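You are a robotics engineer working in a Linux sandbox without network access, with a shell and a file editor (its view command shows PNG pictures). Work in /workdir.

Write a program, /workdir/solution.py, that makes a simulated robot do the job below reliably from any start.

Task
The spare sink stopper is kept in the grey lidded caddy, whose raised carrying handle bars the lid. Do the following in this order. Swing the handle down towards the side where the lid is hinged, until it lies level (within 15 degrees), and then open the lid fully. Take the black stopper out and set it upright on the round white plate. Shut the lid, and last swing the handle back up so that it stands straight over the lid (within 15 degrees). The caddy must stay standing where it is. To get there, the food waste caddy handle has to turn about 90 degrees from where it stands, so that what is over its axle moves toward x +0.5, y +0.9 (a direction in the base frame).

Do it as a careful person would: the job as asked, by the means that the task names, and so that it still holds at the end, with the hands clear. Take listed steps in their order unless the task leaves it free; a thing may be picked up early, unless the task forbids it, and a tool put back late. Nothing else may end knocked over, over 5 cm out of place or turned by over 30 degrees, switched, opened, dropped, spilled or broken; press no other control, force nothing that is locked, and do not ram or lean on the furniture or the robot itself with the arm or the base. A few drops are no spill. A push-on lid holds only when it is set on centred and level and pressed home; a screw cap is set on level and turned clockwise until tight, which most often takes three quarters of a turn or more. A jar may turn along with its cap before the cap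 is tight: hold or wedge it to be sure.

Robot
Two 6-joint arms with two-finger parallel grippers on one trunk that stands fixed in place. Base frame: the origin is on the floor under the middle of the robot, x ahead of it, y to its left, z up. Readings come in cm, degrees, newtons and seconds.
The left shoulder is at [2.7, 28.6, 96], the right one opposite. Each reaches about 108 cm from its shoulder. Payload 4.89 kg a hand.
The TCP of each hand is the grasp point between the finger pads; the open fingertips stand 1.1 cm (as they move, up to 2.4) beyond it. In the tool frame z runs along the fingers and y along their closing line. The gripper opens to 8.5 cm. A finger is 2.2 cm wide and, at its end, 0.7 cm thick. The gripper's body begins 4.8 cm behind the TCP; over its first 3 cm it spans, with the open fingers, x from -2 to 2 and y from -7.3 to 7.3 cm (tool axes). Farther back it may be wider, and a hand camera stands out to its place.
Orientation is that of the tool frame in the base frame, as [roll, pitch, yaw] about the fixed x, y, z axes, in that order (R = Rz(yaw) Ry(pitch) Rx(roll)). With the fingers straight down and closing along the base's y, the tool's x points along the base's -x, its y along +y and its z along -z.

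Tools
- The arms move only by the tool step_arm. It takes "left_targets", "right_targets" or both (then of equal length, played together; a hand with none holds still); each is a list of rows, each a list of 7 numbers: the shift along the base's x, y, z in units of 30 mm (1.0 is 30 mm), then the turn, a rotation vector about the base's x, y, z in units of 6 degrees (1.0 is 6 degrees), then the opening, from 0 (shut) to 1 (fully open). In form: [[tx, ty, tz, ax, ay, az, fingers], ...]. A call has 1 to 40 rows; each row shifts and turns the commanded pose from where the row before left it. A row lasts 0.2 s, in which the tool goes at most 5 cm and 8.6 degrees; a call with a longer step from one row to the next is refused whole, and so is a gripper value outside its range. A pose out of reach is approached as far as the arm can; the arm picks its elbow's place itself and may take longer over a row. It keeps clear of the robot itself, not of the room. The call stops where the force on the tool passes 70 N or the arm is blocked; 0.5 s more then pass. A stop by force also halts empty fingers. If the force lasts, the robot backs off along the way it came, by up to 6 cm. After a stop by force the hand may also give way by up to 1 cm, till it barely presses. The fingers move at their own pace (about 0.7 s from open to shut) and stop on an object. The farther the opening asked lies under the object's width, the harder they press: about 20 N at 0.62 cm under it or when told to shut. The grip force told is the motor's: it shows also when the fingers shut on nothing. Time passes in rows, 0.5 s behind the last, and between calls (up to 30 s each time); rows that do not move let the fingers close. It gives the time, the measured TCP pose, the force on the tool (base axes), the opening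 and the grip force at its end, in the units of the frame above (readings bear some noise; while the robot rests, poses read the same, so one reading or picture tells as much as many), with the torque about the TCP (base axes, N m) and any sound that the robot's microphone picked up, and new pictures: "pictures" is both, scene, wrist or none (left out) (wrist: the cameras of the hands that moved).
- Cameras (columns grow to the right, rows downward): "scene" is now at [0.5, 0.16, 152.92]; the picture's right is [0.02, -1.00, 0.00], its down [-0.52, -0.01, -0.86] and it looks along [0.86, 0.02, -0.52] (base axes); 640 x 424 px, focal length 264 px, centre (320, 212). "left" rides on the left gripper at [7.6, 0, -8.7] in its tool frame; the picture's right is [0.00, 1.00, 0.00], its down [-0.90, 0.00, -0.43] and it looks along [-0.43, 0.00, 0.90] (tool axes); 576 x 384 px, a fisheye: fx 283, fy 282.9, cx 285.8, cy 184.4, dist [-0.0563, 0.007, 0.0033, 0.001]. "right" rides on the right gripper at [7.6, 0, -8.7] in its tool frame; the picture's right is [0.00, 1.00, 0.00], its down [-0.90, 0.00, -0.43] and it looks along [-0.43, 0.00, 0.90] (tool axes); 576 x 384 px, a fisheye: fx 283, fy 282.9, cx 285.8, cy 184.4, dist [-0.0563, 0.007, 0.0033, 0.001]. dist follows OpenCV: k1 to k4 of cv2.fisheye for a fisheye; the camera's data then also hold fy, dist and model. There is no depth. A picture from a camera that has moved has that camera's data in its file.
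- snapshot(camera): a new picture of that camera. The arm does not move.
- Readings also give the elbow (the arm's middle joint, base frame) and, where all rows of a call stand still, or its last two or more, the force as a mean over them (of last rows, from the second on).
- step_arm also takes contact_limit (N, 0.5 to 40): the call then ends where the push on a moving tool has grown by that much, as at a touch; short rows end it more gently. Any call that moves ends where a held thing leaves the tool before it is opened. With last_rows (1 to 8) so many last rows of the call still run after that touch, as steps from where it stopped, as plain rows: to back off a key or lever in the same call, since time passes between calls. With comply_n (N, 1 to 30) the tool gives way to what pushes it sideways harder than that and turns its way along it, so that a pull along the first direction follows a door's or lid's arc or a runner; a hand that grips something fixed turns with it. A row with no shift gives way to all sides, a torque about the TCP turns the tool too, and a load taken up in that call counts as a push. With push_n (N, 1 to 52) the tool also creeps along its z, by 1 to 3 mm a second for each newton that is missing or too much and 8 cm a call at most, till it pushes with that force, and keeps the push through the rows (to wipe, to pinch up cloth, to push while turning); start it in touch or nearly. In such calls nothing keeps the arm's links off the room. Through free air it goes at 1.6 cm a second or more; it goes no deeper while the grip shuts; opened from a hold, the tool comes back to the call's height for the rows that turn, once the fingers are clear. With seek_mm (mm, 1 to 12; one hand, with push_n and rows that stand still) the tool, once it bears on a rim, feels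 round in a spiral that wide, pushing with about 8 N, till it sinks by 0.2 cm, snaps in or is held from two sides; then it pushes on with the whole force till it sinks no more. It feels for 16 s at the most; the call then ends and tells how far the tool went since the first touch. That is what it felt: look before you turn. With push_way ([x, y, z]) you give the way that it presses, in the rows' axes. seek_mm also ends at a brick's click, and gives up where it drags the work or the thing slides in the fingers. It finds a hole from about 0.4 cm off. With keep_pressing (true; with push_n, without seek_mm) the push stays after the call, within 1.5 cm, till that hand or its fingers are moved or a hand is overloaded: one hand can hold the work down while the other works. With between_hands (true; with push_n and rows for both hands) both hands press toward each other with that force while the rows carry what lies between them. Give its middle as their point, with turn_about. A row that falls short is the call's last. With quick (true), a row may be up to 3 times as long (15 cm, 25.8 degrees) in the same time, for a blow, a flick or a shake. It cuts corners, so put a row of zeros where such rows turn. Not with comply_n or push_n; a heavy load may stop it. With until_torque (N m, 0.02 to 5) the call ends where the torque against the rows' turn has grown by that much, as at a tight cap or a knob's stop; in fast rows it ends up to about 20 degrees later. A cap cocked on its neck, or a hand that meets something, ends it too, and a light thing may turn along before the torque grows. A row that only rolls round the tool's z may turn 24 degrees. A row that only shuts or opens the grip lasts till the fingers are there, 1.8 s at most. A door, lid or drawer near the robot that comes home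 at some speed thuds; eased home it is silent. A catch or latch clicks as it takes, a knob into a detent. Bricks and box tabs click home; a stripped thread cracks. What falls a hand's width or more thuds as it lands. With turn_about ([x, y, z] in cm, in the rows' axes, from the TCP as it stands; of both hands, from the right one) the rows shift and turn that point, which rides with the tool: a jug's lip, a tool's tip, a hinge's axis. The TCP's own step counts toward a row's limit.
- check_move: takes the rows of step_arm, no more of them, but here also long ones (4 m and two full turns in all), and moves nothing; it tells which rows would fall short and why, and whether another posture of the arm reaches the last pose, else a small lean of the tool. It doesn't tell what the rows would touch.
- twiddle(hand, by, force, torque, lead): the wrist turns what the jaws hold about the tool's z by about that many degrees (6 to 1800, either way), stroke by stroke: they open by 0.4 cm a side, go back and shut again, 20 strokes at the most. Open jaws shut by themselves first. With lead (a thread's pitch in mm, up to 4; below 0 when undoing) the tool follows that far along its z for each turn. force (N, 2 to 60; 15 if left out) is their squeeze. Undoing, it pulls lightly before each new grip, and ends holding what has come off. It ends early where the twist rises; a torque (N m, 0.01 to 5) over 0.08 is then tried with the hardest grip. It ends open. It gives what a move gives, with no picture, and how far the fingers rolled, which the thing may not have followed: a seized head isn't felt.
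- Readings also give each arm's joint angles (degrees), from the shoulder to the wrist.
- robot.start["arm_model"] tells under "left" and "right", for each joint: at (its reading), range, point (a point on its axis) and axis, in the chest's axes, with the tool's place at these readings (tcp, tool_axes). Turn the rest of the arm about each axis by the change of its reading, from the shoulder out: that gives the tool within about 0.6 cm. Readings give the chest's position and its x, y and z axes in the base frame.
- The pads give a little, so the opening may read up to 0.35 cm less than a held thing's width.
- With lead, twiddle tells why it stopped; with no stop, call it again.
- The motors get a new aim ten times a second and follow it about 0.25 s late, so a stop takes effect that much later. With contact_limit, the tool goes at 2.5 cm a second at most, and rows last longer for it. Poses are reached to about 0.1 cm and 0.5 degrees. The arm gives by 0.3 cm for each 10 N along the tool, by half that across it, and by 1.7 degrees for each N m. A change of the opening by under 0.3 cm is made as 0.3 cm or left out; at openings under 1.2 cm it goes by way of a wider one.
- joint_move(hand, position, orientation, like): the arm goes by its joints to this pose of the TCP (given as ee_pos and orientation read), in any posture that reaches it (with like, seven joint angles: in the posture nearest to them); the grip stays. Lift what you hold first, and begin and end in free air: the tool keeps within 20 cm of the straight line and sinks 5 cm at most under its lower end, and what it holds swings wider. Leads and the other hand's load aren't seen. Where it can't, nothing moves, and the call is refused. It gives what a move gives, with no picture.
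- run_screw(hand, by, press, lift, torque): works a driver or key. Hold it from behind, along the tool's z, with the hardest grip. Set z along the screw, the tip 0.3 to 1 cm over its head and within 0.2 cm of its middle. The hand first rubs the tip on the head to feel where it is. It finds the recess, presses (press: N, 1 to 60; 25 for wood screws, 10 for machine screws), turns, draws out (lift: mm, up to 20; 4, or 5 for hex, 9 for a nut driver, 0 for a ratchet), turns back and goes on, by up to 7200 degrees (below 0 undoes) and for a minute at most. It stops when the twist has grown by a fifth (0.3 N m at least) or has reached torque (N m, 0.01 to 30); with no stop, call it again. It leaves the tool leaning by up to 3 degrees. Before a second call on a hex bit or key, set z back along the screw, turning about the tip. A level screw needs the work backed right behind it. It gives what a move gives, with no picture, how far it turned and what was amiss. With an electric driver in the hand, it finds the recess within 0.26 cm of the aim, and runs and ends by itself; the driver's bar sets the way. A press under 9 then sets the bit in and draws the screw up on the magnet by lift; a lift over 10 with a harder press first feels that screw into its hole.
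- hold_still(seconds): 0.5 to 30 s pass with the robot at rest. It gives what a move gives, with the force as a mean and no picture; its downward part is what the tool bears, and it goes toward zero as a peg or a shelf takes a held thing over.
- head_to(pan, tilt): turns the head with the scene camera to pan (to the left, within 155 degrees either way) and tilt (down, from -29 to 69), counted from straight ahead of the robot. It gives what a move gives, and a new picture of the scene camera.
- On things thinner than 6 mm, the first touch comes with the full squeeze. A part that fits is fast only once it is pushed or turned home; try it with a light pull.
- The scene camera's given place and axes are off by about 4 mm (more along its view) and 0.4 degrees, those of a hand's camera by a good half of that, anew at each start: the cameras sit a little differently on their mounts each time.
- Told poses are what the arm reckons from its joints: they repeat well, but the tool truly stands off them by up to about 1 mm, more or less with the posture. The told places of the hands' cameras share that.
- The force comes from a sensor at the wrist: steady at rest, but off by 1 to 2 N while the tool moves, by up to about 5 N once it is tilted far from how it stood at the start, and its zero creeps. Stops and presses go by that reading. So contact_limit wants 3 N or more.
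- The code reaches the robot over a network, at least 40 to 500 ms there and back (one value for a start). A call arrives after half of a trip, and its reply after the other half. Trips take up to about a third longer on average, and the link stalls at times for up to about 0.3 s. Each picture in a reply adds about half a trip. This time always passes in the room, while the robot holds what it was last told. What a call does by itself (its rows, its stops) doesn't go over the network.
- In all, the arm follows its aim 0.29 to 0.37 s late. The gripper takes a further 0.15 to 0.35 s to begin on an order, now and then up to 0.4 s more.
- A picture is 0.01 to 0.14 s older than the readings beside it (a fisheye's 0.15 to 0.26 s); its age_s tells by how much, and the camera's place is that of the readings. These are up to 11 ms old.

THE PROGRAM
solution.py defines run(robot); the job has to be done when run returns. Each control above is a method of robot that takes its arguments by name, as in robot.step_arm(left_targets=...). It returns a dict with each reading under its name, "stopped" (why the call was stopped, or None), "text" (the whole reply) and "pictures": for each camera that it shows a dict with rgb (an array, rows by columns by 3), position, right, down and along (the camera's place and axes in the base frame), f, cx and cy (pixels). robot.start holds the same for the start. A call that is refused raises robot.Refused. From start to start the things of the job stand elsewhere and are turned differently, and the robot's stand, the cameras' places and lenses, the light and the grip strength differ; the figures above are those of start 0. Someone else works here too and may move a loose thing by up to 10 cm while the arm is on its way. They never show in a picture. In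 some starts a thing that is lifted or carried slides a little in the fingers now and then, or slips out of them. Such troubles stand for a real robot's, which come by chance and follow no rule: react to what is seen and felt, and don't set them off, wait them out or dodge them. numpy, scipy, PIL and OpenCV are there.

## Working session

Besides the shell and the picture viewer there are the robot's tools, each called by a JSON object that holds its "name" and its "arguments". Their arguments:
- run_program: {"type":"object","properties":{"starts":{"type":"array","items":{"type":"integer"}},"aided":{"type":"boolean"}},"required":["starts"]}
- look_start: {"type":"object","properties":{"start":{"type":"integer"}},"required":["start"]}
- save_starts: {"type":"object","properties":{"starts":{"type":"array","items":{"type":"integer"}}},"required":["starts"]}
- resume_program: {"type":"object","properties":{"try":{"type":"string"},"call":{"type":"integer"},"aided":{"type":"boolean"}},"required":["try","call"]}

Start 0 reads:
t: 0.0
left_ee_pos: [32.15, 21.72, 140.94]
left_orientation: [179.9, -0.2, 179.8]
left_contact_force: [0.0, 0.0, 0.0]
left_wrist_torque: [0.0, 0.0, 0.0]
left_grip_width: 8.53
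left_finger_force: 0.0
left_joint angles: [13.9, -10.5, 0.0, 56.2, 45.5, 90.0, 13.8]
left_elbow: [-1.72, 43.2, 137.8]
right_ee_pos: [37.94, -8.32, 143.06]
right_orientation: [-180.0, 0.1, 180.0]
right_contact_force: [0.0, 0.0, 0.0]
right_wrist_torque: [0.0, 0.0, 0.0]
right_grip_width: 8.53
right_finger_force: 0.1
right_joint angles: [29.8, 11.9, 0.0, 29.0, 41.0, 90.0, 29.8]
right_elbow: [13.2, -36.99, 137.59]
chest position: [-0.0, -0.01, 96.02]
chest axes: [[1.0, -0.0002, 0.0], [0.0002, 1.0, 0.0], [0.0, 0.0, 1.0]]
head pan, tilt: [1.0, 31.1]
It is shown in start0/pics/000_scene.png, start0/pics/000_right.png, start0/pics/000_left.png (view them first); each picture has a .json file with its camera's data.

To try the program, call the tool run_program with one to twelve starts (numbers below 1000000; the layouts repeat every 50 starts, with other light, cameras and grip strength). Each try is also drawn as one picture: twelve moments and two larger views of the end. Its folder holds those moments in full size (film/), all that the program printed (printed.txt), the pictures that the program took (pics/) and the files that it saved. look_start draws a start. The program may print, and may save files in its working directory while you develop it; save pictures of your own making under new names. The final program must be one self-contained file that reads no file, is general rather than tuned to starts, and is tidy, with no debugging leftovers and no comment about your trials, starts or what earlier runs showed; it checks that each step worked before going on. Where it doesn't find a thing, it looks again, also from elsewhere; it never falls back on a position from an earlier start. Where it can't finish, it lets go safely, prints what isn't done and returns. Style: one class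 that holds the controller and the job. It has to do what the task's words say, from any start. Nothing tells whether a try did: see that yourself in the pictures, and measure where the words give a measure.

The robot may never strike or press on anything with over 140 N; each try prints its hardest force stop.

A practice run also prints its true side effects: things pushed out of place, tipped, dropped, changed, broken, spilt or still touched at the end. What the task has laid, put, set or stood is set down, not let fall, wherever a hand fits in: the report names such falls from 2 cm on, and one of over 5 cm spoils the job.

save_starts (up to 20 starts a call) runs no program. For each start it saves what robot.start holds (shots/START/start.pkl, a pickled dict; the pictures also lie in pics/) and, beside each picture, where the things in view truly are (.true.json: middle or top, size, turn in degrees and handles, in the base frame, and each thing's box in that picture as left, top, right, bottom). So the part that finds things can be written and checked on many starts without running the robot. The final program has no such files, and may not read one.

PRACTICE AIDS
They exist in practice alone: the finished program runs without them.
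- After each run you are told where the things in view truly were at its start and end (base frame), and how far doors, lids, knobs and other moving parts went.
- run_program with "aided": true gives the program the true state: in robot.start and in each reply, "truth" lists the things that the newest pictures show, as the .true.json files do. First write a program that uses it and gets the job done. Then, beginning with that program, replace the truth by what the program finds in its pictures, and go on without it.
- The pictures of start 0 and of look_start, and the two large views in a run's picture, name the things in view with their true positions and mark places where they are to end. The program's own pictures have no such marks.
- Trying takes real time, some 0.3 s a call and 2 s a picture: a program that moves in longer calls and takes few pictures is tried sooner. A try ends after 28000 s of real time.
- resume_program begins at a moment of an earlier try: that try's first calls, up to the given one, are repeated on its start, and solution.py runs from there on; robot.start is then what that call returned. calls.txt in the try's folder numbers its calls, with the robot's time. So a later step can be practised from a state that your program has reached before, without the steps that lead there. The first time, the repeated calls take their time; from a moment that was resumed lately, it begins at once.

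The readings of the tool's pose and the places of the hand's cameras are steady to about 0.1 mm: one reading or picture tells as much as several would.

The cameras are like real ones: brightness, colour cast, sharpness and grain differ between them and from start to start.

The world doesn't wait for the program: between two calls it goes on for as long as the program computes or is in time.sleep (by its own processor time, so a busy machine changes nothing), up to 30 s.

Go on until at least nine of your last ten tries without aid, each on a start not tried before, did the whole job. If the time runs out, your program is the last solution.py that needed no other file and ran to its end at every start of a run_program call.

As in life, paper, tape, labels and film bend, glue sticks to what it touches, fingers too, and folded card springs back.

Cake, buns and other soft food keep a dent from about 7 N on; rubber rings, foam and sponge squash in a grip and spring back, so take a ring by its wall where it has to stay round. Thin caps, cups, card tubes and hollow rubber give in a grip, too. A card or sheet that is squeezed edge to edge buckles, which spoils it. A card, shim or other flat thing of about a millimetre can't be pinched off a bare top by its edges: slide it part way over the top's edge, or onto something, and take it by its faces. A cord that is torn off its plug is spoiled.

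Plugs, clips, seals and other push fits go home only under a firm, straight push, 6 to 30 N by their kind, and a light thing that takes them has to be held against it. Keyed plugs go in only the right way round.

```bash
cd /workdir; ls -laR . | head -50; cat start0/pics/*.json; nproc; python3 -V
```

```text
.:
total 16
drwxr-xr-x  4 agent agent 4096 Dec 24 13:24 .
drwxr-xr-x 22 root  root  4096 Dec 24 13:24 ..
drwxr-xr-x  2 agent agent 4096 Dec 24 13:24 pics
drwxr-xr-x  3 agent agent 4096 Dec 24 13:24 start0

./pics:
total 8
drwxr-xr-x 2 agent agent 4096 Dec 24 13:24 .
drwxr-xr-x 4 agent agent 4096 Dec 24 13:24 ..

./start0:
total 12
drwxr-xr-x 3 agent agent 4096 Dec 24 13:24 .
drwxr-xr-x 4 agent agent 4096 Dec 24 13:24 ..
drwxr-xr-x 2 agent agent 4096 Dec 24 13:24 pics

./start0/pics:
total 1008
drwxr-xr-x 2 agent agent   4096 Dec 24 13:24 .
drwxr-xr-x 3 agent agent   4096 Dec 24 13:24 ..
-rw-r--r-- 1 agent agent    267 Jan  1  1970 000_left.json
-rw-r--r-- 1 agent agent 266049 Jan  1  1970 000_left.png
-rw-r--r-- 1 agent agent    267 Jan  1  1970 000_right.json
-rw-r--r-- 1 agent agent 341545 Jan  1  1970 000_right.png
-rw-r--r-- 1 agent agent    192 Jan  1  1970 000_scene.json
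-rw-r--r-- 1 agent agent 397717 Jan  1  1970 000_scene.png
{"position": [24.55, 21.62, 149.7], "right": [0.0032, 1.0, 0.0015], "down": [0.9044, -0.0036, 0.4266], "along": [0.4266, -0.0001, -0.9044], "f": 283.0, "cx": 285.8, "cy": 184.4, "fy": 282.9, "dist": [-0.0563, 0.007, 0.0033, 0.001], "model": "fisheye", "age_s": 0.227}{"position": [30.35, -8.31, 151.74], "right": [0.0008, 1.0, 0.0011], "down": [0.9024, -0.0013, 0.4309], "along": [0.4309, 0.0006, -0.9024], "f": 283.0, "cx": 285.8, "cy": 184.4, "fy": 282.9, "dist": [-0.0563, 0.007, 0.0033, 0.001], "model": "fisheye", "age_s": 0.243}{"position": [0.5, 0.16, 152.92], "right": [0.0177, -0.9998, 0.0], "down": [-0.517, -0.0092, -0.8559], "along": [0.8558, 0.0152, -0.5171], "f": 264.1, "cx": 320.0, "cy": 212.0, "age_s": 0.028}2
Python 3.13.15
```

View /workdir/start0/pics/000_scene.png

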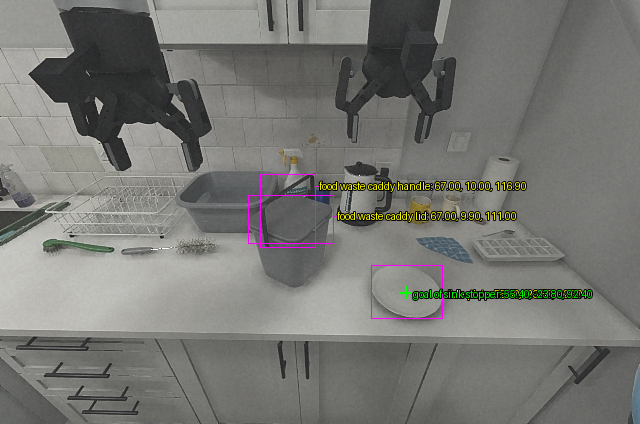

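View /workdir/start0/pics/000_right.png

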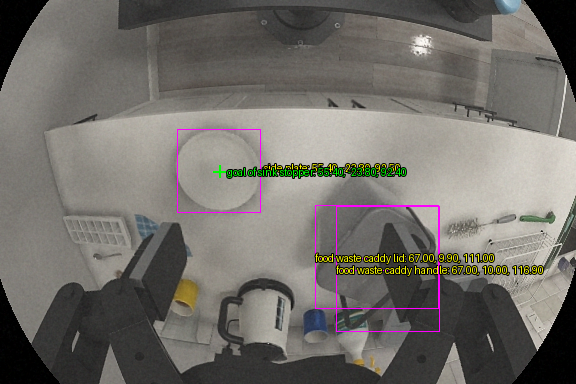

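View /workdir/start0/pics/000_left.png

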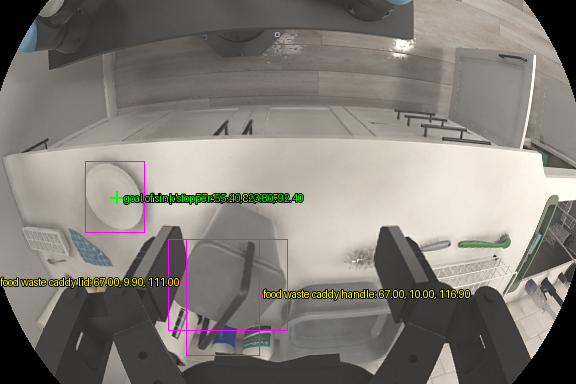

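{"name": "save_starts", "arguments": {"starts": [0,1,2,3,4,5,6,7,8,9,10,11,12,13,14,15,16,17,18,19]}}

```text
shots/0: start.pkl, pics/000_scene.true.json, pics/000_right.true.json, pics/000_left.true.json
shots/1: start.pkl, pics/000_scene.true.json, pics/000_right.true.json, pics/000_left.true.json
shots/2: start.pkl, pics/000_scene.true.json, pics/000_right.true.json, pics/000_left.true.json
shots/3: start.pkl, pics/000_scene.true.json, pics/000_right.true.json, pics/000_left.true.json
shots/4: start.pkl, pics/000_scene.true.json, pics/000_right.true.json, pics/000_left.true.json
shots/5: start.pkl, pics/000_scene.true.json, pics/000_right.true.json, pics/000_left.true.json
shots/6: start.pkl, pics/000_scene.true.json, pics/000_right.true.json, pics/000_left.true.json
shots/7: start.pkl, pics/000_scene.true.json, pics/000_right.true.json, pics/000_left.true.json
shots/8: start.pkl, pics/000_scene.true.json, pics/000_right.true.json, pics/000_left.true.json
shots/9: start.pkl, pics/000_scene.true.json, pics/000_right.true.json, pics/000_left.true.json
shots/10: start.pkl, pics/000_scene.true.json, pics/000_right.true.json, pics/000_left.true.json
shots/11: start.pkl, pics/000_scene.true.json, pics/000_right.true.json, pics/000_left.true.json
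shots/12: start.pkl, pics/000_scene.true.json, pics/000_right.true.json, pics/000_left.true.json
shots/13: start.pkl, pics/000_scene.true.json, pics/000_right.true.json, pics/000_left.true.json
shots/14: start.pkl, pics/000_scene.true.json, pics/000_right.true.json, pics/000_left.true.json
shots/15: start.pkl, pics/000_scene.true.json, pics/000_right.true.json, pics/000_left.true.json
shots/16: start.pkl, pics/000_scene.true.json, pics/000_right.true.json, pics/000_left.true.json
shots/17: start.pkl, pics/000_scene.true.json, pics/000_right.true.json, pics/000_left.true.json
shots/18: start.pkl, pics/000_scene.true.json, pics/000_right.true.json, pics/000_left.true.json
shots/19: start.pkl, pics/000_scene.true.json, pics/000_right.true.json, pics/000_left.true.json
```

```bash
cd /workdir; ls -R shots/0; cat shots/0/pics/000_scene.true.json; echo; cat shots/0/pics/000_left.true.json; python3 -c "
import pickle
s=pickle.load(open('shots/0/start.pkl','rb'))
for k,v in s.items():
    if k=='pictures':
        for c,p in v.items(): print(c,{a:(b if a!='rgb' else b.shape) for a,b in p.items()})
    else: print(k,':',v)
"; pip list 2>/dev/null
```

```text
shots/0:
pics
start.pkl

shots/0/pics:
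000_left.json
000_left.png
000_left.true.json
000_right.json
000_right.png
000_right.true.json
000_scene.json
000_scene.png
000_scene.true.json
{"time_s": 0.0, "things": [{"name": "food waste caddy handle", "centre": [67.0, 10.0, 116.9], "handles": [[67.0, 10.0, 120.2]], "moves": "turns", "axis": [0.87, -0.5, 0.0], "pivot": [67.0, 10.0, 107.5], "now": 0.0, "shut_open": [-94.0, 94.0], "box": [260, 174, 315, 247]}, {"name": "food waste caddy lid", "centre": [67.0, 9.9, 111.0], "handles": [[62.0, 1.2, 110.8]], "moves": "turns", "axis": [-0.87, 0.5, 0.0], "pivot": [71.8, 18.2, 110.4], "now": -0.0, "shut_open": [0.0, 108.0], "box": [248, 195, 333, 243]}, {"name": "side plate", "centre": [55.4, -23.8, 92.5], "size": [20.0, 19.7, 2.0], "yaw": 172.0, "tilt": 0, "foot_top_z": [91.5, 93.5], "box": [371, 265, 442, 318]}]}
{"time_s": 0.0, "things": [{"name": "food waste caddy handle", "centre": [67.0, 10.0, 116.9], "handles": [[67.0, 10.0, 120.2]], "moves": "turns", "axis": [0.87, -0.5, 0.0], "pivot": [67.0, 10.0, 107.5], "now": 0.0, "shut_open": [-94.0, 94.0], "box": [186, 239, 259, 355]}, {"name": "food waste caddy lid", "centre": [67.0, 9.9, 111.0], "handles": [[62.0, 1.2, 110.8]], "moves": "turns", "axis": [-0.87, 0.5, 0.0], "pivot": [71.8, 18.2, 110.4], "now": -0.0, "shut_open": [0.0, 108.0], "box": [168, 239, 287, 330]}, {"name": "side plate", "centre": [55.4, -23.8, 92.5], "size": [20.0, 19.7, 2.0], "yaw": 172.0, "tilt": 0, "foot_top_z": [91.5, 93.5], "box": [85, 161, 144, 232]}]}stopped : None
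text : t: 0.0
left_ee_pos: [32.15, 21.72, 140.94]
left_orientation: [179.9, -0.2, 179.8]
left_contact_force: [0.0, 0.0, 0.0]
left_wrist_torque: [0.0, 0.0, 0.0]
left_grip_width: 8.53
left_finger_force: 0.0
left_joint angles: [13.9, -10.5, 0.0, 56.2, 45.5, 90.0, 13.8]
left_elbow: [-1.72, 43.2, 137.8]
right_ee_pos: [37.94, -8.32, 143.06]
right_orientation: [-180.0, 0.1, 180.0]
right_contact_force: [0.0, 0.0, 0.0]
right_wrist_torque: [0.0, 0.0, 0.0]
right_grip_width: 8.53
right_finger_force: 0.1
right_joint angles: [29.8, 11.9, 0.0, 29.0, 41.0, 90.0, 29.8]
right_elbow: [13.2, -36.99, 137.59]
chest position: [-0.0, -0.01, 96.02]
chest axes: [[1.0, -0.0002, 0.0], [0.0002, 1.0, 0.0], [0.0, 0.0, 1.0]]
head pan, tilt: [1.0, 31.1]
t : 0.0
left_ee_pos : [32.15, 21.72, 140.94]
left_orientation : [179.9, -0.2, 179.8]
left_contact_force : [0.0, 0.0, 0.0]
left_wrist_torque : [0.0, 0.0, 0.0]
left_grip_width : 8.53
left_finger_force : 0.0
left_joint angles : [13.9, -10.5, 0.0, 56.2, 45.5, 90.0, 13.8]
left_elbow : [-1.72, 43.2, 137.8]
right_ee_pos : [37.94, -8.32, 143.06]
right_orientation : [-180.0, 0.1, 180.0]
right_contact_force : [0.0, 0.0, 0.0]
right_wrist_torque : [0.0, 0.0, 0.0]
right_grip_width : 8.53
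right_finger_force : 0.1
right_joint angles : [29.8, 11.9, 0.0, 29.0, 41.0, 90.0, 29.8]
right_elbow : [13.2, -36.99, 137.59]
chest position : [-0.0, -0.01, 96.02]
chest axes : [[1.0, -0.0002, 0.0], [0.0002, 1.0, 0.0], [0.0, 0.0, 1.0]]
head pan, tilt : [1.0, 31.1]
scene {'position': array([  0.5 ,   0.16, 152.92]), 'right': array([ 0.0177, -0.9998,  0.    ]), 'down': array([-0.517 , -0.0092, -0.8559]), 'along': array([ 0.8558,  0.0152, -0.5171]), 'f': 264.1, 'cx': 320.0, 'cy': 212.0, 'age_s': 0.028, 'rgb': (424, 640, 3)}
right {'position': array([ 30.35,  -8.31, 151.74]), 'right': array([8.0e-04, 1.0e+00, 1.1e-03]), 'down': array([ 0.9024, -0.0013,  0.4309]), 'along': array([ 4.309e-01,  6.000e-04, -9.024e-01]), 'f': 283.0, 'cx': 285.8, 'cy': 184.4, 'fy': 282.9, 'dist': array([-0.0563,  0.007 ,  0.0033,  0.001 ]), 'model': 'fisheye', 'age_s': 0.243, 'rgb': (384, 576, 3)}
left {'position': array([ 24.55,  21.62, 149.7 ]), 'right': array([0.0032, 1.    , 0.0015]), 'down': array([ 0.9044, -0.0036,  0.4266]), 'along': array([ 4.266e-01, -1.000e-04, -9.044e-01]), 'f': 283.0, 'cx': 285.8, 'cy': 184.4, 'fy': 282.9, 'dist': array([-0.0563,  0.007 ,  0.0033,  0.001 ]), 'model': 'fisheye', 'age_s': 0.227, 'rgb': (384, 576, 3)}
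arm_model : {'left': {'at': [13.92, -10.48, 0.0, 56.18, 45.54, 90.02, 13.76], 'range': [[-170.0, 170.0], [-95.0, 112.0], [0.0, 0.0], [2.0, 164.0], [-66.0, 273.0], [-170.0, 170.0], [-175.0, 175.0]], 'point': [[6.0, 42.0, 0.0], [2.68, 28.61, 0.0], [2.68, 28.61, 0.0], [-1.67, 43.18, 41.79], [25.56, 36.43, 69.17], [22.5, 24.1, 69.17], [32.18, 21.71, 59.14]], 'axis': [[0.0, 0.0, -1.0], [0.2406, 0.9706, 0.0], [0.0, 0.0, 0.0], [0.2406, 0.9706, 0.0], [-0.2406, -0.9706, 0.0], [0.9706, -0.2406, -0.0028], [0.0026, -0.0011, 1.0]], 'slides': [False, False, False, False, False, False, False], 'tcp': [32.15, 21.72, 44.94], 'tool_axes': [[-1.0, 0.0029, 0.0026], [0.0029, 1.0, 0.0011], [-0.0026, 0.0011, -1.0]]}, 'right': {'at': [29.79, 11.9, 0.0, 28.95, 40.99, 90.04, 29.8], 'range': [[-170.0, 170.0], [-95.0, 112.0], [0.0, 0.0], [2.0, 164.0], [-66.0, 273.0], [-170.0, 170.0], [-175.0, 175.0]], 'point': [[6.0, -42.0, 0.0], [-0.86, -30.02, 0.0], [-0.86, -30.02, 0.0], [13.26, -37.04, 41.59], [35.51, -24.3, 71.24], [29.2, -13.28, 71.24], [37.9, -8.3, 61.26]], 'axis': [[0.0, 0.0, 1.0], [-0.4968, 0.8679, 0.0], [0.0, 0.0, 0.0], [-0.4968, 0.8679, 0.0], [0.4968, -0.8679, 0.0], [-0.8678, -0.4968, -0.0025], [0.0024, 0.0007, -1.0]], 'slides': [False, False, False, False, False, False, False], 'tcp': [37.94, -8.29, 47.06], 'tool_axes': [[-1.0, 0.0001, -0.0024], [0.0001, 1.0, 0.0007], [0.0024, 0.0007, -1.0]]}}
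```

{"name": "save_starts", "arguments": {"starts": [20,21,22,23,24,25,26,27,28,29,30,31,32,33,34,35,36,37,38,39]}}

```text
shots/20: start.pkl, pics/000_scene.true.json, pics/000_right.true.json, pics/000_left.true.json
shots/21: start.pkl, pics/000_scene.true.json, pics/000_right.true.json, pics/000_left.true.json
shots/22: start.pkl, pics/000_scene.true.json, pics/000_right.true.json, pics/000_left.true.json
shots/23: start.pkl, pics/000_scene.true.json, pics/000_right.true.json, pics/000_left.true.json
shots/24: start.pkl, pics/000_scene.true.json, pics/000_right.true.json, pics/000_left.true.json
shots/25: start.pkl, pics/000_scene.true.json, pics/000_right.true.json, pics/000_left.true.json
shots/26: start.pkl, pics/000_scene.true.json, pics/000_right.true.json, pics/000_left.true.json
shots/27: start.pkl, pics/000_scene.true.json, pics/000_right.true.json, pics/000_left.true.json
shots/28: start.pkl, pics/000_scene.true.json, pics/000_right.true.json, pics/000_left.true.json
shots/29: start.pkl, pics/000_scene.true.json, pics/000_right.true.json, pics/000_left.true.json
shots/30: start.pkl, pics/000_scene.true.json, pics/000_right.true.json, pics/000_left.true.json
shots/31: start.pkl, pics/000_scene.true.json, pics/000_right.true.json, pics/000_left.true.json
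shots/32: start.pkl, pics/000_scene.true.json, pics/000_right.true.json, pics/000_left.true.json
shots/33: start.pkl, pics/000_scene.true.json, pics/000_right.true.json, pics/000_left.true.json
shots/34: start.pkl, pics/000_scene.true.json, pics/000_right.true.json, pics/000_left.true.json
shots/35: start.pkl, pics/000_scene.true.json, pics/000_right.true.json, pics/000_left.true.json
shots/36: start.pkl, pics/000_scene.true.json, pics/000_right.true.json, pics/000_left.true.json
shots/37: start.pkl, pics/000_scene.true.json, pics/000_right.true.json, pics/000_left.true.json
shots/38: start.pkl, pics/000_scene.true.json, pics/000_right.true.json, pics/000_left.true.json
shots/39: start.pkl, pics/000_scene.true.json, pics/000_right.true.json, pics/000_left.true.json
```

```bash
cd /workdir; cat > summ.py <<'E'
import pickle,json,glob,numpy as np,os
for i in range(60):
    if not os.path.exists(f'shots/{i}'): continue
    s=pickle.load(open(f'shots/{i}/start.pkl','rb'))
    th={}
    for c in ['scene','left','right']:
        for t in json.load(open(f'shots/{i}/pics/000_{c}.true.json'))['things']: th.setdefault(t['name'],t)
    h=th.get('food waste caddy handle');l=th.get('food waste caddy lid')
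    o=[(k,v['centre'],v.get('size'),v.get('foot_top_z')) for k,v in th.items() if 'caddy' not in k]
    print(i,'H',h['pivot'],h['handles'][0][2],round(np.degrees(np.arctan2(h['axis'][1],h['axis'][0]))),h['now'],h['shut_open'],'L',round(np.hypot(l['pivot'][0]-h['pivot'][0],l['pivot'][1]-h['pivot'][1]),1),l['pivot'][2],round(np.hypot(l['handles'][0][0]-h['pivot'][0],l['handles'][0][1]-h['pivot'][1]),1),l['handles'][0][2],'dir',round(np.degrees(np.arctan2(l['pivot'][1]-h['pivot'][1],l['pivot'][0]-h['pivot'][0]))),l['shut_open'],o, s['chest position'],s['head pan, tilt'])
E
python3 summ.py
```

```text
0 H [67.0, 10.0, 107.5] 120.2 -30 0.0 [-94.0, 94.0] L 9.5 110.4 10.1 110.8 dir 60 [0.0, 108.0] [('side plate', [55.4, -23.8, 92.5], [20.0, 19.7, 2.0], [91.5, 93.5])] [-0.0, -0.01, 96.02] [1.0, 31.1]
1 H [62.0, 10.0, 107.5] 120.2 -30 0.0 [-94.0, 94.0] L 9.5 110.4 10.1 110.8 dir 60 [0.0, 108.0] [('side plate', [58.4, -18.1, 92.5], [20.0, 19.7, 2.0], [91.5, 93.5])] [-0.01, 0.01, 96.01] [-7.6, 40.9]
2 H [57.0, 10.0, 107.5] 120.2 -30 0.0 [-94.0, 94.0] L 9.5 110.4 10.1 110.8 dir 60 [0.0, 108.0] [('side plate', [43.8, -33.6, 92.5], [20.0, 19.7, 2.0], [91.5, 93.5])] [-0.02, 0.02, 96.0] [-5.4, 44.0]
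3 H [67.0, 5.0, 107.5] 120.2 -30 0.0 [-94.0, 94.0] L 9.5 110.4 10.2 110.8 dir 60 [0.0, 108.0] [('side plate', [50.7, -38.4, 92.5], [20.0, 19.7, 2.0], [91.5, 93.5])] [0.01, 0.0, 96.01] [-14.0, 38.0]
4 H [67.0, 10.0, 107.5] 120.2 -30 0.0 [-94.0, 94.0] L 9.5 110.4 10.1 110.8 dir 60 [0.0, 108.0] [('side plate', [54.7, -33.3, 92.5], [20.0, 19.7, 2.0], [91.5, 93.5])] [0.0, 0.0, 95.99] [-6.9, 40.0]
5 H [67.0, 10.0, 107.5] 120.2 -30 0.0 [-94.0, 94.0] L 9.5 110.4 10.1 110.8 dir 60 [0.0, 108.0] [('side plate', [52.1, -29.8, 92.5], [20.0, 19.7, 2.0], [91.5, 93.5])] [-0.0, 0.01, 95.98] [-9.3, 35.2]
6 H [57.0, 15.0, 107.5] 120.2 -30 0.0 [-94.0, 94.0] L 9.5 110.4 10.1 110.8 dir 60 [0.0, 108.0] [('side plate', [39.9, -30.8, 92.5], [20.0, 19.7, 2.0], [91.5, 93.5])] [0.0, -0.0, 96.0] [-7.7, 41.8]
7 H [57.0, 10.0, 107.5] 120.2 -30 0.0 [-94.0, 94.0] L 9.5 110.4 10.1 110.8 dir 60 [0.0, 108.0] [('side plate', [44.9, -27.7, 92.5], [20.0, 19.7, 2.0], [91.5, 93.5])] [0.01, -0.0, 95.99] [-10.8, 44.9]
8 H [62.0, 5.0, 107.5] 120.2 -30 0.0 [-94.0, 94.0] L 9.5 110.4 10.2 110.8 dir 60 [0.0, 108.0] [('side plate', [48.6, -31.6, 92.5], [20.0, 19.7, 2.0], [91.5, 93.5])] [-0.0, -0.0, 95.99] [-7.6, 35.3]
9 H [62.0, 15.0, 107.5] 120.2 -30 0.0 [-94.0, 94.0] L 9.5 110.4 10.1 110.8 dir 60 [0.0, 108.0] [('side plate', [65.0, -13.9, 92.5], [20.0, 19.7, 2.0], [91.5, 93.5])] [0.02, -0.01, 96.01] [9.3, 32.8]
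10 H [67.0, 15.0, 107.5] 120.2 -30 0.0 [-94.0, 94.0] L 9.5 110.4 10.1 110.8 dir 60 [0.0, 108.0] [('side plate', [53.9, -25.3, 92.5], [20.0, 19.7, 2.0], [91.5, 93.5])] [-0.02, -0.01, 95.99] [2.1, 33.4]
11 H [62.0, 10.0, 107.5] 120.2 -30 0.0 [-94.0, 94.0] L 9.5 110.4 10.1 110.8 dir 60 [0.0, 108.0] [('side plate', [48.8, -22.3, 92.5], [20.0, 19.7, 2.0], [91.5, 93.5])] [-0.0, 0.01, 96.0] [-6.4, 40.2]
12 H [62.0, 15.0, 107.5] 120.2 -30 0.0 [-94.0, 94.0] L 9.5 110.4 10.1 110.8 dir 60 [0.0, 108.0] [('side plate', [51.4, -23.9, 92.5], [20.0, 19.7, 2.0], [91.5, 93.5])] [0.02, 0.0, 96.0] [4.4, 35.0]
13 H [57.0, 10.0, 107.5] 120.2 -30 0.0 [-94.0, 94.0] L 9.5 110.4 10.1 110.8 dir 60 [0.0, 108.0] [('side plate', [63.0, -22.9, 92.5], [20.0, 19.7, 2.0], [91.5, 93.5])] [0.01, 0.0, 96.0] [-6.9, 32.2]
14 H [67.0, 10.0, 107.5] 120.2 -30 0.0 [-94.0, 94.0] L 9.5 110.4 10.1 110.8 dir 60 [0.0, 108.0] [('side plate', [54.8, -34.2, 92.5], [20.0, 19.7, 2.0], [91.5, 93.5])] [0.01, -0.01, 95.99] [-16.1, 39.8]
15 H [62.0, 15.0, 107.5] 120.2 -30 0.0 [-94.0, 94.0] L 9.5 110.4 10.1 110.8 dir 60 [0.0, 108.0] [('side plate', [49.8, -27.3, 92.5], [20.0, 19.7, 2.0], [91.5, 93.5])] [0.02, 0.0, 96.0] [-7.0, 43.0]
16 H [62.0, 10.0, 107.5] 120.2 -30 0.0 [-94.0, 94.0] L 9.5 110.4 10.1 110.8 dir 60 [0.0, 108.0] [('side plate', [46.0, -31.9, 92.5], [20.0, 19.7, 2.0], [91.5, 93.5])] [0.0, 0.01, 96.01] [-15.3, 43.4]
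17 H [67.0, 10.0, 107.5] 120.2 -30 0.0 [-94.0, 94.0] L 9.5 110.4 10.1 110.8 dir 60 [0.0, 108.0] [('side plate', [67.7, -17.8, 92.5], [20.0, 19.7, 2.0], [91.5, 93.5])] [0.0, -0.01, 95.98] [4.0, 27.3]
18 H [62.0, 10.0, 107.5] 120.2 -30 0.0 [-94.0, 94.0] L 9.5 110.4 10.1 110.8 dir 60 [0.0, 108.0] [('side plate', [52.3, -17.7, 92.5], [20.0, 19.7, 2.0], [91.5, 93.5])] [0.0, 0.01, 95.99] [-9.2, 30.9]
19 H [57.0, 10.0, 107.5] 120.2 -30 0.0 [-94.0, 94.0] L 9.5 110.4 10.1 110.8 dir 60 [0.0, 108.0] [('side plate', [40.8, -24.1, 92.5], [20.0, 19.7, 2.0], [91.5, 93.5])] [0.0, 0.02, 96.01] [-9.0, 41.2]
20 H [62.0, 5.0, 107.5] 120.2 -30 0.0 [-94.0, 94.0] L 9.5 110.4 10.2 110.8 dir 60 [0.0, 108.0] [('side plate', [47.3, -28.9, 92.5], [20.0, 19.7, 2.0], [91.5, 93.5])] [-0.0, -0.0, 95.99] [-17.9, 42.0]
21 H [62.0, 10.0, 107.5] 120.2 -30 0.0 [-94.0, 94.0] L 9.5 110.4 10.1 110.8 dir 60 [0.0, 108.0] [('side plate', [52.2, -34.1, 92.5], [20.0, 19.7, 2.0], [91.5, 93.5])] [-0.01, 0.01, 96.01] [-15.0, 30.2]
22 H [67.0, 15.0, 107.5] 120.2 -30 0.0 [-94.0, 94.0] L 9.5 110.4 10.1 110.8 dir 60 [0.0, 108.0] [('side plate', [71.3, -14.7, 92.5], [20.0, 19.7, 2.0], [91.5, 93.5])] [-0.01, 0.0, 96.0] [12.1, 34.2]
23 H [67.0, 10.0, 107.5] 120.2 -30 0.0 [-94.0, 94.0] L 9.5 110.4 10.1 110.8 dir 60 [0.0, 108.0] [('side plate', [54.3, -25.3, 92.5], [20.0, 19.7, 2.0], [91.5, 93.5])] [0.0, 0.0, 96.0] [-11.7, 40.2]
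24 H [57.0, 15.0, 107.5] 120.2 -30 0.0 [-94.0, 94.0] L 9.5 110.4 10.1 110.8 dir 60 [0.0, 108.0] [('side plate', [43.1, -22.1, 92.5], [20.0, 19.7, 2.0], [91.5, 93.5])] [0.0, -0.0, 96.01] [2.3, 43.0]
25 H [62.0, 5.0, 107.5] 120.2 -30 0.0 [-94.0, 94.0] L 9.5 110.4 10.2 110.8 dir 60 [0.0, 108.0] [('side plate', [68.1, -24.5, 92.5], [20.0, 19.7, 2.0], [91.5, 93.5])] [0.01, -0.01, 96.01] [-16.9, 28.0]
26 H [62.0, 10.0, 107.5] 120.2 -30 0.0 [-94.0, 94.0] L 9.5 110.4 10.1 110.8 dir 60 [0.0, 108.0] [('side plate', [46.6, -27.4, 92.5], [20.0, 19.7, 2.0], [91.5, 93.5])] [0.01, -0.01, 96.01] [-9.6, 46.2]
27 H [67.0, 5.0, 107.5] 120.2 -30 0.0 [-94.0, 94.0] L 9.5 110.4 10.2 110.8 dir 60 [0.0, 108.0] [('side plate', [52.8, -34.0, 92.5], [20.0, 19.7, 2.0], [91.5, 93.5])] [0.0, -0.01, 96.0] [-6.7, 41.0]
28 H [62.0, 5.0, 107.5] 120.2 -30 0.0 [-94.0, 94.0] L 9.5 110.4 10.2 110.8 dir 60 [0.0, 108.0] [('side plate', [59.9, -29.0, 92.5], [20.0, 19.7, 2.0], [91.5, 93.5])] [0.01, -0.0, 96.01] [-16.8, 30.2]
29 H [62.0, 10.0, 107.5] 120.2 -30 0.0 [-94.0, 94.0] L 9.5 110.4 10.1 110.8 dir 60 [0.0, 108.0] [('side plate', [47.9, -29.4, 92.5], [20.0, 19.7, 2.0], [91.5, 93.5])] [0.01, 0.0, 96.0] [-6.9, 39.3]
30 H [57.0, 5.0, 107.5] 120.2 -30 0.0 [-94.0, 94.0] L 9.5 110.4 10.2 110.8 dir 60 [0.0, 108.0] [('side plate', [47.2, -24.1, 92.5], [20.0, 19.7, 2.0], [91.5, 93.5])] [-0.01, -0.01, 96.01] [-18.6, 38.5]
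31 H [62.0, 15.0, 107.5] 120.2 -30 0.0 [-94.0, 94.0] L 9.5 110.4 10.1 110.8 dir 60 [0.0, 108.0] [('side plate', [47.3, -22.5, 92.5], [20.0, 19.7, 2.0], [91.5, 93.5])] [0.02, 0.01, 96.0] [5.1, 37.8]
32 H [67.0, 10.0, 107.5] 120.2 -30 0.0 [-94.0, 94.0] L 9.5 110.4 10.1 110.8 dir 60 [0.0, 108.0] [('side plate', [52.3, -16.2, 92.5], [20.0, 19.7, 2.0], [91.5, 93.5])] [0.01, 0.01, 96.01] [7.4, 33.2]
33 H [57.0, 10.0, 107.5] 120.2 -30 0.0 [-94.0, 94.0] L 9.5 110.4 10.1 110.8 dir 60 [0.0, 108.0] [('side plate', [42.3, -33.2, 92.5], [20.0, 19.7, 2.0], [91.5, 93.5])] [0.01, 0.0, 95.99] [-17.1, 43.3]
34 H [67.0, 10.0, 107.5] 120.2 -30 0.0 [-94.0, 94.0] L 9.5 110.4 10.1 110.8 dir 60 [0.0, 108.0] [('side plate', [56.4, -37.9, 92.5], [20.0, 19.7, 2.0], [91.5, 93.5])] [0.0, -0.01, 95.99] [-8.4, 36.0]
35 H [62.0, 15.0, 107.5] 120.2 -30 0.0 [-94.0, 94.0] L 9.5 110.4 10.1 110.8 dir 60 [0.0, 108.0] [('side plate', [51.1, -12.2, 92.5], [20.0, 19.7, 2.0], [91.5, 93.5])] [0.01, 0.02, 95.99] [9.4, 42.9]
36 H [62.0, 10.0, 107.5] 120.2 -30 0.0 [-94.0, 94.0] L 9.5 110.4 10.1 110.8 dir 60 [0.0, 108.0] [('side plate', [50.9, -18.8, 92.5], [20.0, 19.7, 2.0], [91.5, 93.5])] [0.0, 0.0, 96.02] [-11.5, 34.5]
37 H [62.0, 15.0, 107.5] 120.2 -30 0.0 [-94.0, 94.0] L 9.5 110.4 10.1 110.8 dir 60 [0.0, 108.0] [('side plate', [56.2, -16.7, 92.5], [20.0, 19.7, 2.0], [91.5, 93.5])] [0.01, -0.01, 96.0] [5.3, 35.5]
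38 H [67.0, 10.0, 107.5] 120.2 -30 0.0 [-94.0, 94.0] L 9.5 110.4 10.1 110.8 dir 60 [0.0, 108.0] [('side plate', [53.6, -36.6, 92.5], [20.0, 19.7, 2.0], [91.5, 93.5])] [-0.0, -0.01, 96.01] [-19.3, 32.7]
39 H [57.0, 5.0, 107.5] 120.2 -30 0.0 [-94.0, 94.0] L 9.5 110.4 10.2 110.8 dir 60 [0.0, 108.0] [('side plate', [46.6, -28.9, 92.5], [20.0, 19.7, 2.0], [91.5, 93.5])] [0.01, 0.0, 96.01] [-13.2, 43.3]
```

```bash
cd /workdir; mkdir -p v; python3 -c "
from PIL import Image
W=Image.new('RGB',(1920,424*3))
for k,i in enumerate([1,2,3,6,9,13,17,22,25]):
    W.paste(Image.open(f'shots/{i}/pics/000_scene.png'),((k%3)*640,(k//3)*424))
W.save('v/m.png')
im=Image.open('shots/2/pics/000_scene.png'); 
im.crop((150,60,400,260)).resize((1250,1000),Image.BICUBIC).save('v/a.png')
"
```

```text
(no output)
```

View /workdir/v/m.png

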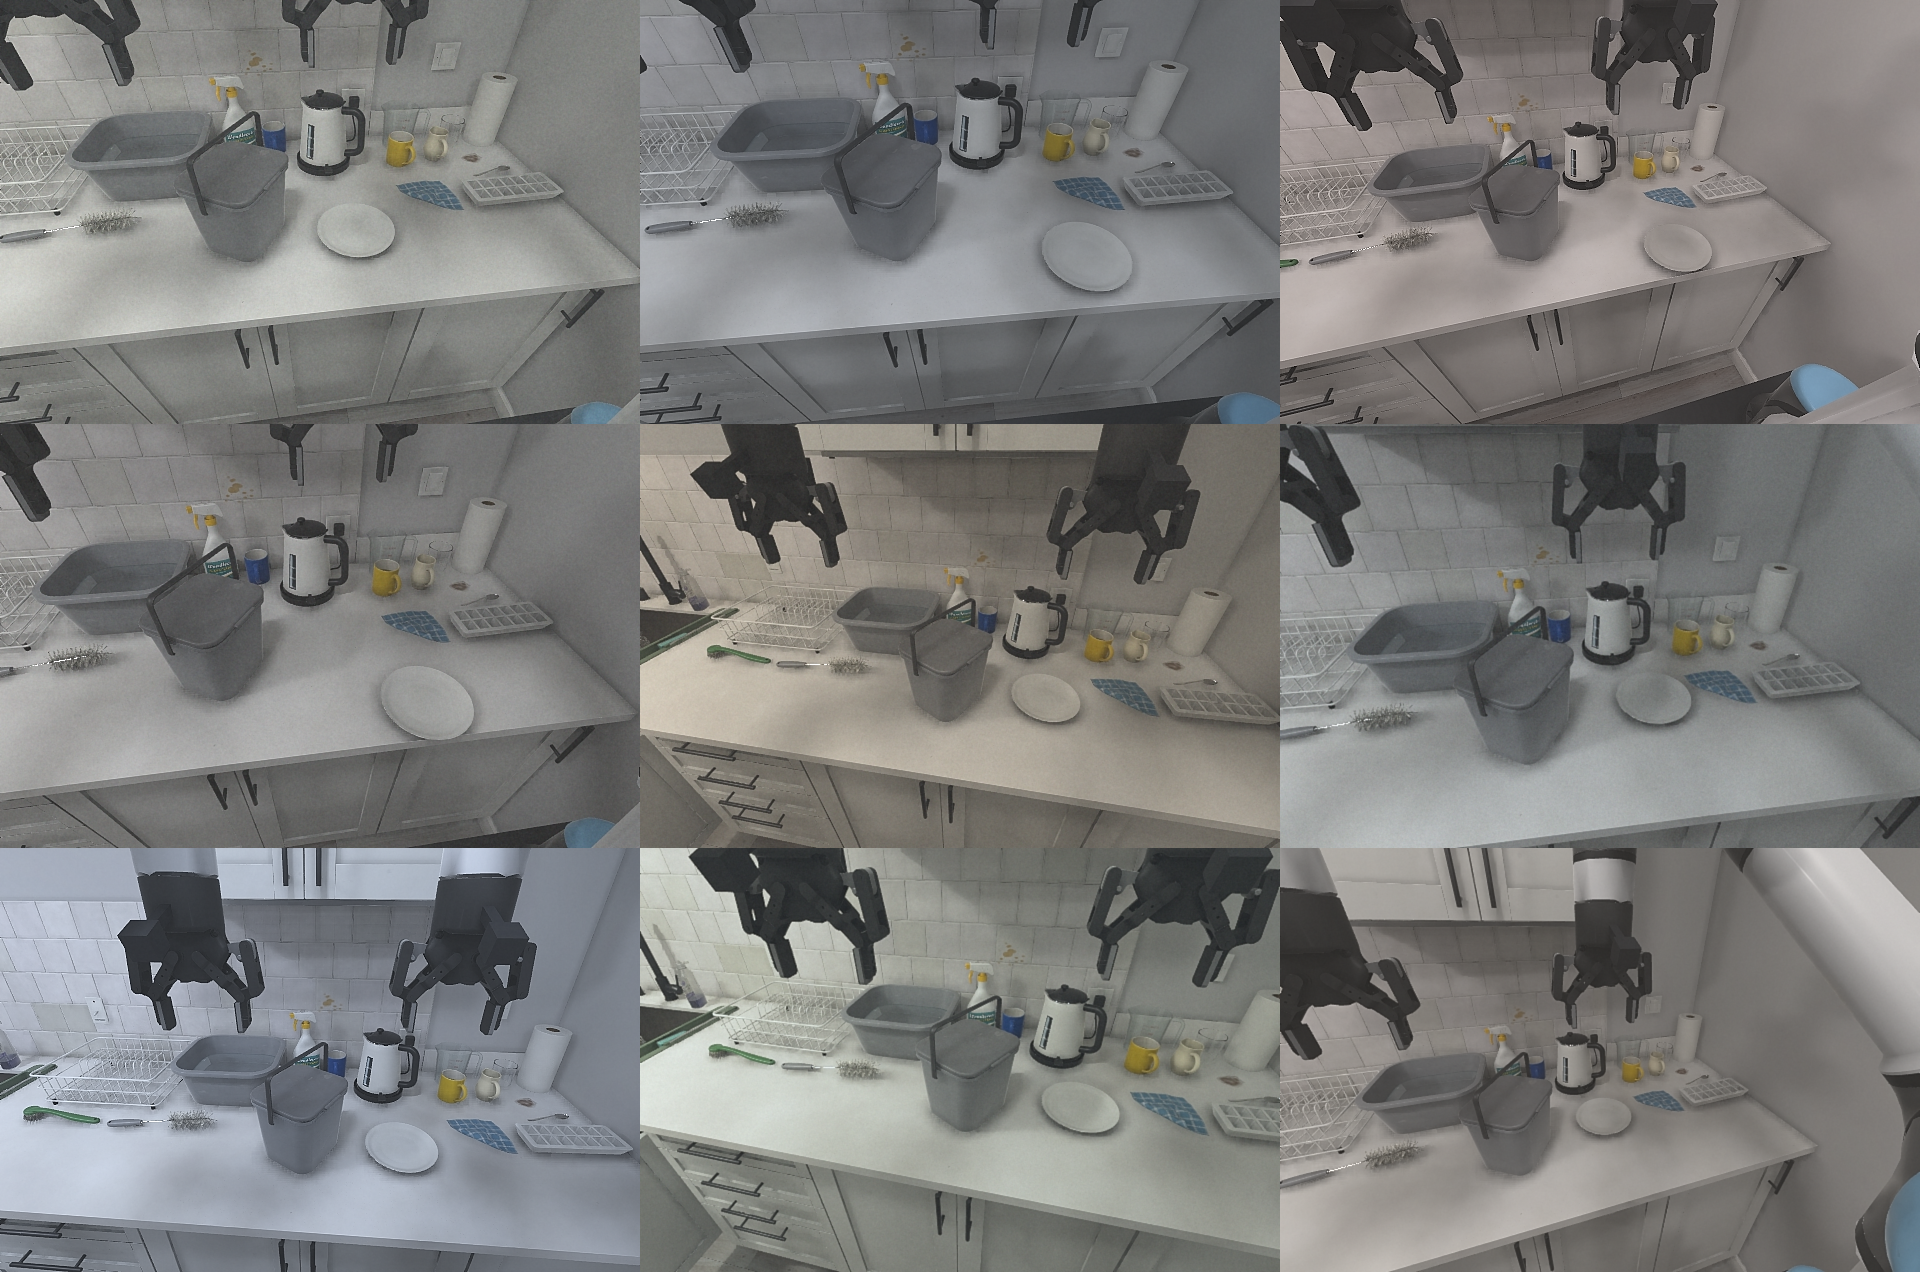

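View /workdir/v/a.png

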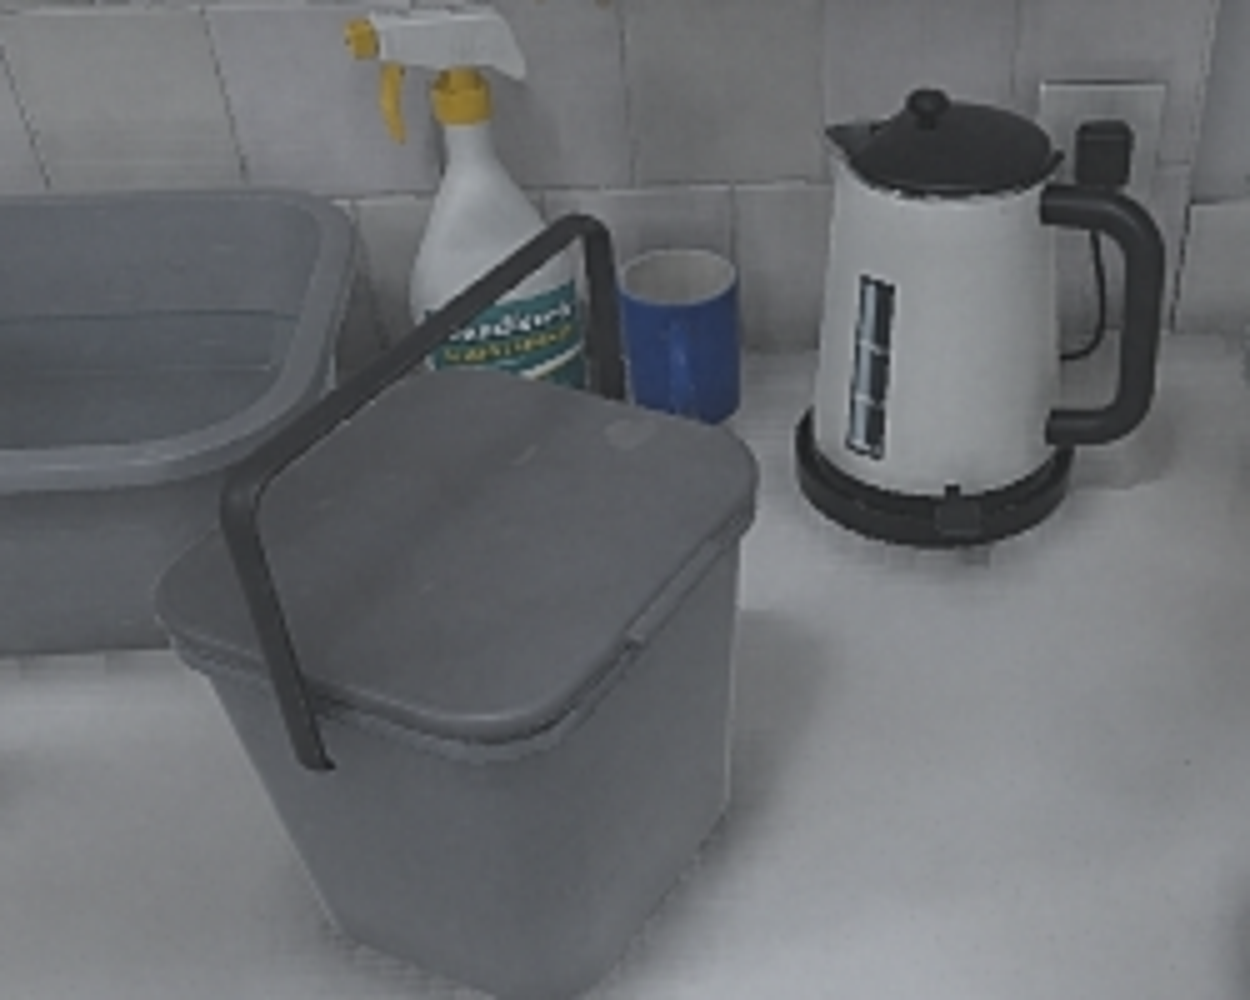

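```bash
cd /workdir; cat > geo.py <<'E'
import numpy as np, pickle, json, cv2
from scipy.spatial.transform import Rotation as Rot
from PIL import Image
def load_start(i): return pickle.load(open(f'shots/{i}/start.pkl','rb'))
def truth(i):
    th={}
    for c in ['scene','left','right']:
        for t in json.load(open(f'shots/{i}/pics/000_{c}.true.json'))['things']: th.setdefault(t['name'],t)
    return th
def loadpic(path):
    p=json.load(open(path.replace('.png','.json')))
    for k in ['position','right','down','along','dist']:
        if k in p: p[k]=np.array(p[k],float)
    p['rgb']=np.array(Image.open(path).convert('RGB'))
    return p
def axes(p): return np.array([p['right'],p['down'],p['along']],float)
def project(p,X):
    X=np.asarray(X,float); c=(X-p['position'])@axes(p).T
    x,y,z=c[...,0],c[...,1],c[...,2]
    if p.get('model')=='fisheye':
        r=np.hypot(x,y)+1e-12; t=np.arctan2(r,z); k=p['dist']
        td=t*(1+k[0]*t**2+k[1]*t**4+k[2]*t**6+k[3]*t**8)
        return np.stack([p['f']*td*x/r+p['cx'],p['fy']*td*y/r+p['cy']],-1)
    return np.stack([p['f']*x/z+p['cx'],p.get('fy',p['f'])*y/z+p['cy']],-1)
def ray(p,uv):
    uv=np.asarray(uv,float)
    a=(uv[...,0]-p['cx'])/p['f']; b=(uv[...,1]-p['cy'])/p.get('fy',p['f'])
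    if p.get('model')=='fisheye':
        td=np.hypot(a,b)+1e-12; t=td.copy(); k=p['dist']
        for _ in range(10): t=td/(1+k[0]*t**2+k[1]*t**4+k[2]*t**6+k[3]*t**8)
        c=np.stack([np.sin(t)*a/td,np.sin(t)*b/td,np.cos(t)],-1)
    else:
        c=np.stack([a,b,np.ones_like(a)],-1); c/=np.linalg.norm(c,axis=-1,keepdims=True)
    return c@axes(p)
def onz(p,uv,z):
    d=ray(p,uv); return p['position']+d*((z-p['position'][2])/d[...,2])[...,None]
def triang(obs):
    A=np.zeros((3,3));b=np.zeros(3)
    for p,uv in obs:
        d=ray(p,uv);M=np.eye(3)-np.outer(d,d);A+=M;b+=M@p['position']
    X=np.linalg.solve(A,b)
    return X,[float(np.linalg.norm(project(p,X)-uv)) for p,uv in obs]
class Arm:
    def __init__(s,start,hand):
        m=start['arm_model'][hand]; s.m=m
        idx=[0,1,3,4,5,6]
        s.q0=np.array(m['at'])[idx]; s.rng=np.array(m['range'])[idx]
        s.P=np.array(m['point'])[idx]+np.array(start['chest position']); s.A=np.array(m['axis'])[idx]
        s.tcp=np.array(m['tcp'])+np.array(start['chest position']); s.R=np.array(m['tool_axes']).T
    def fk(s,q,pts=False):
        R=np.eye(3);t=np.zeros(3);out=[];ax=[]
        for p,a,d in zip(s.P,s.A,np.radians(q-s.q0)):
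            out.append(R@p+t);ax.append(R@a)
            Ri=Rot.from_rotvec(a/np.linalg.norm(a)*d).as_matrix()
            t=R@(p-Ri@p)+t;R=R@Ri
        if pts: return R@s.tcp+t,R@s.R,np.array(out),np.array(ax)
        return R@s.tcp+t,R@s.R
    def ik(s,p,R,q):
        q=np.array(q,float)
        for _ in range(100):
            t,Rc,P,A=s.fk(q,True)
            e=np.r_[p-t,30*Rot.from_matrix(R@Rc.T).as_rotvec()]
            if np.linalg.norm(e)<0.02: return q,True
            J=np.vstack([np.cross(A,t-P).T,30*A.T])
            dq=np.degrees(np.linalg.solve(J.T@J+1.0*np.eye(6),J.T@e))
            q=np.clip(q+dq*min(1,15/np.abs(dq).max()),s.rng[:,0],s.rng[:,1])
        return q,False
E
python3 -c "
from geo import *
p=load_start(0)['pictures']['scene']
print(onz(p,[[20,330],[600,342]],91.5))
W=Image.new('RGB',(1280,848*2))
W.paste(Image.open('shots/17/pics/000_scene.png').resize((1280,848),Image.BICUBIC),(0,0))
W.paste(Image.open('shots/25/pics/000_scene.png').resize((1280,848),Image.BICUBIC),(0,848))
W.save('v/a.png')
"
```

```text
[[ 41.78947015  78.46449528  91.5       ]
 [ 41.08501282 -68.51952093  91.5       ]]
```

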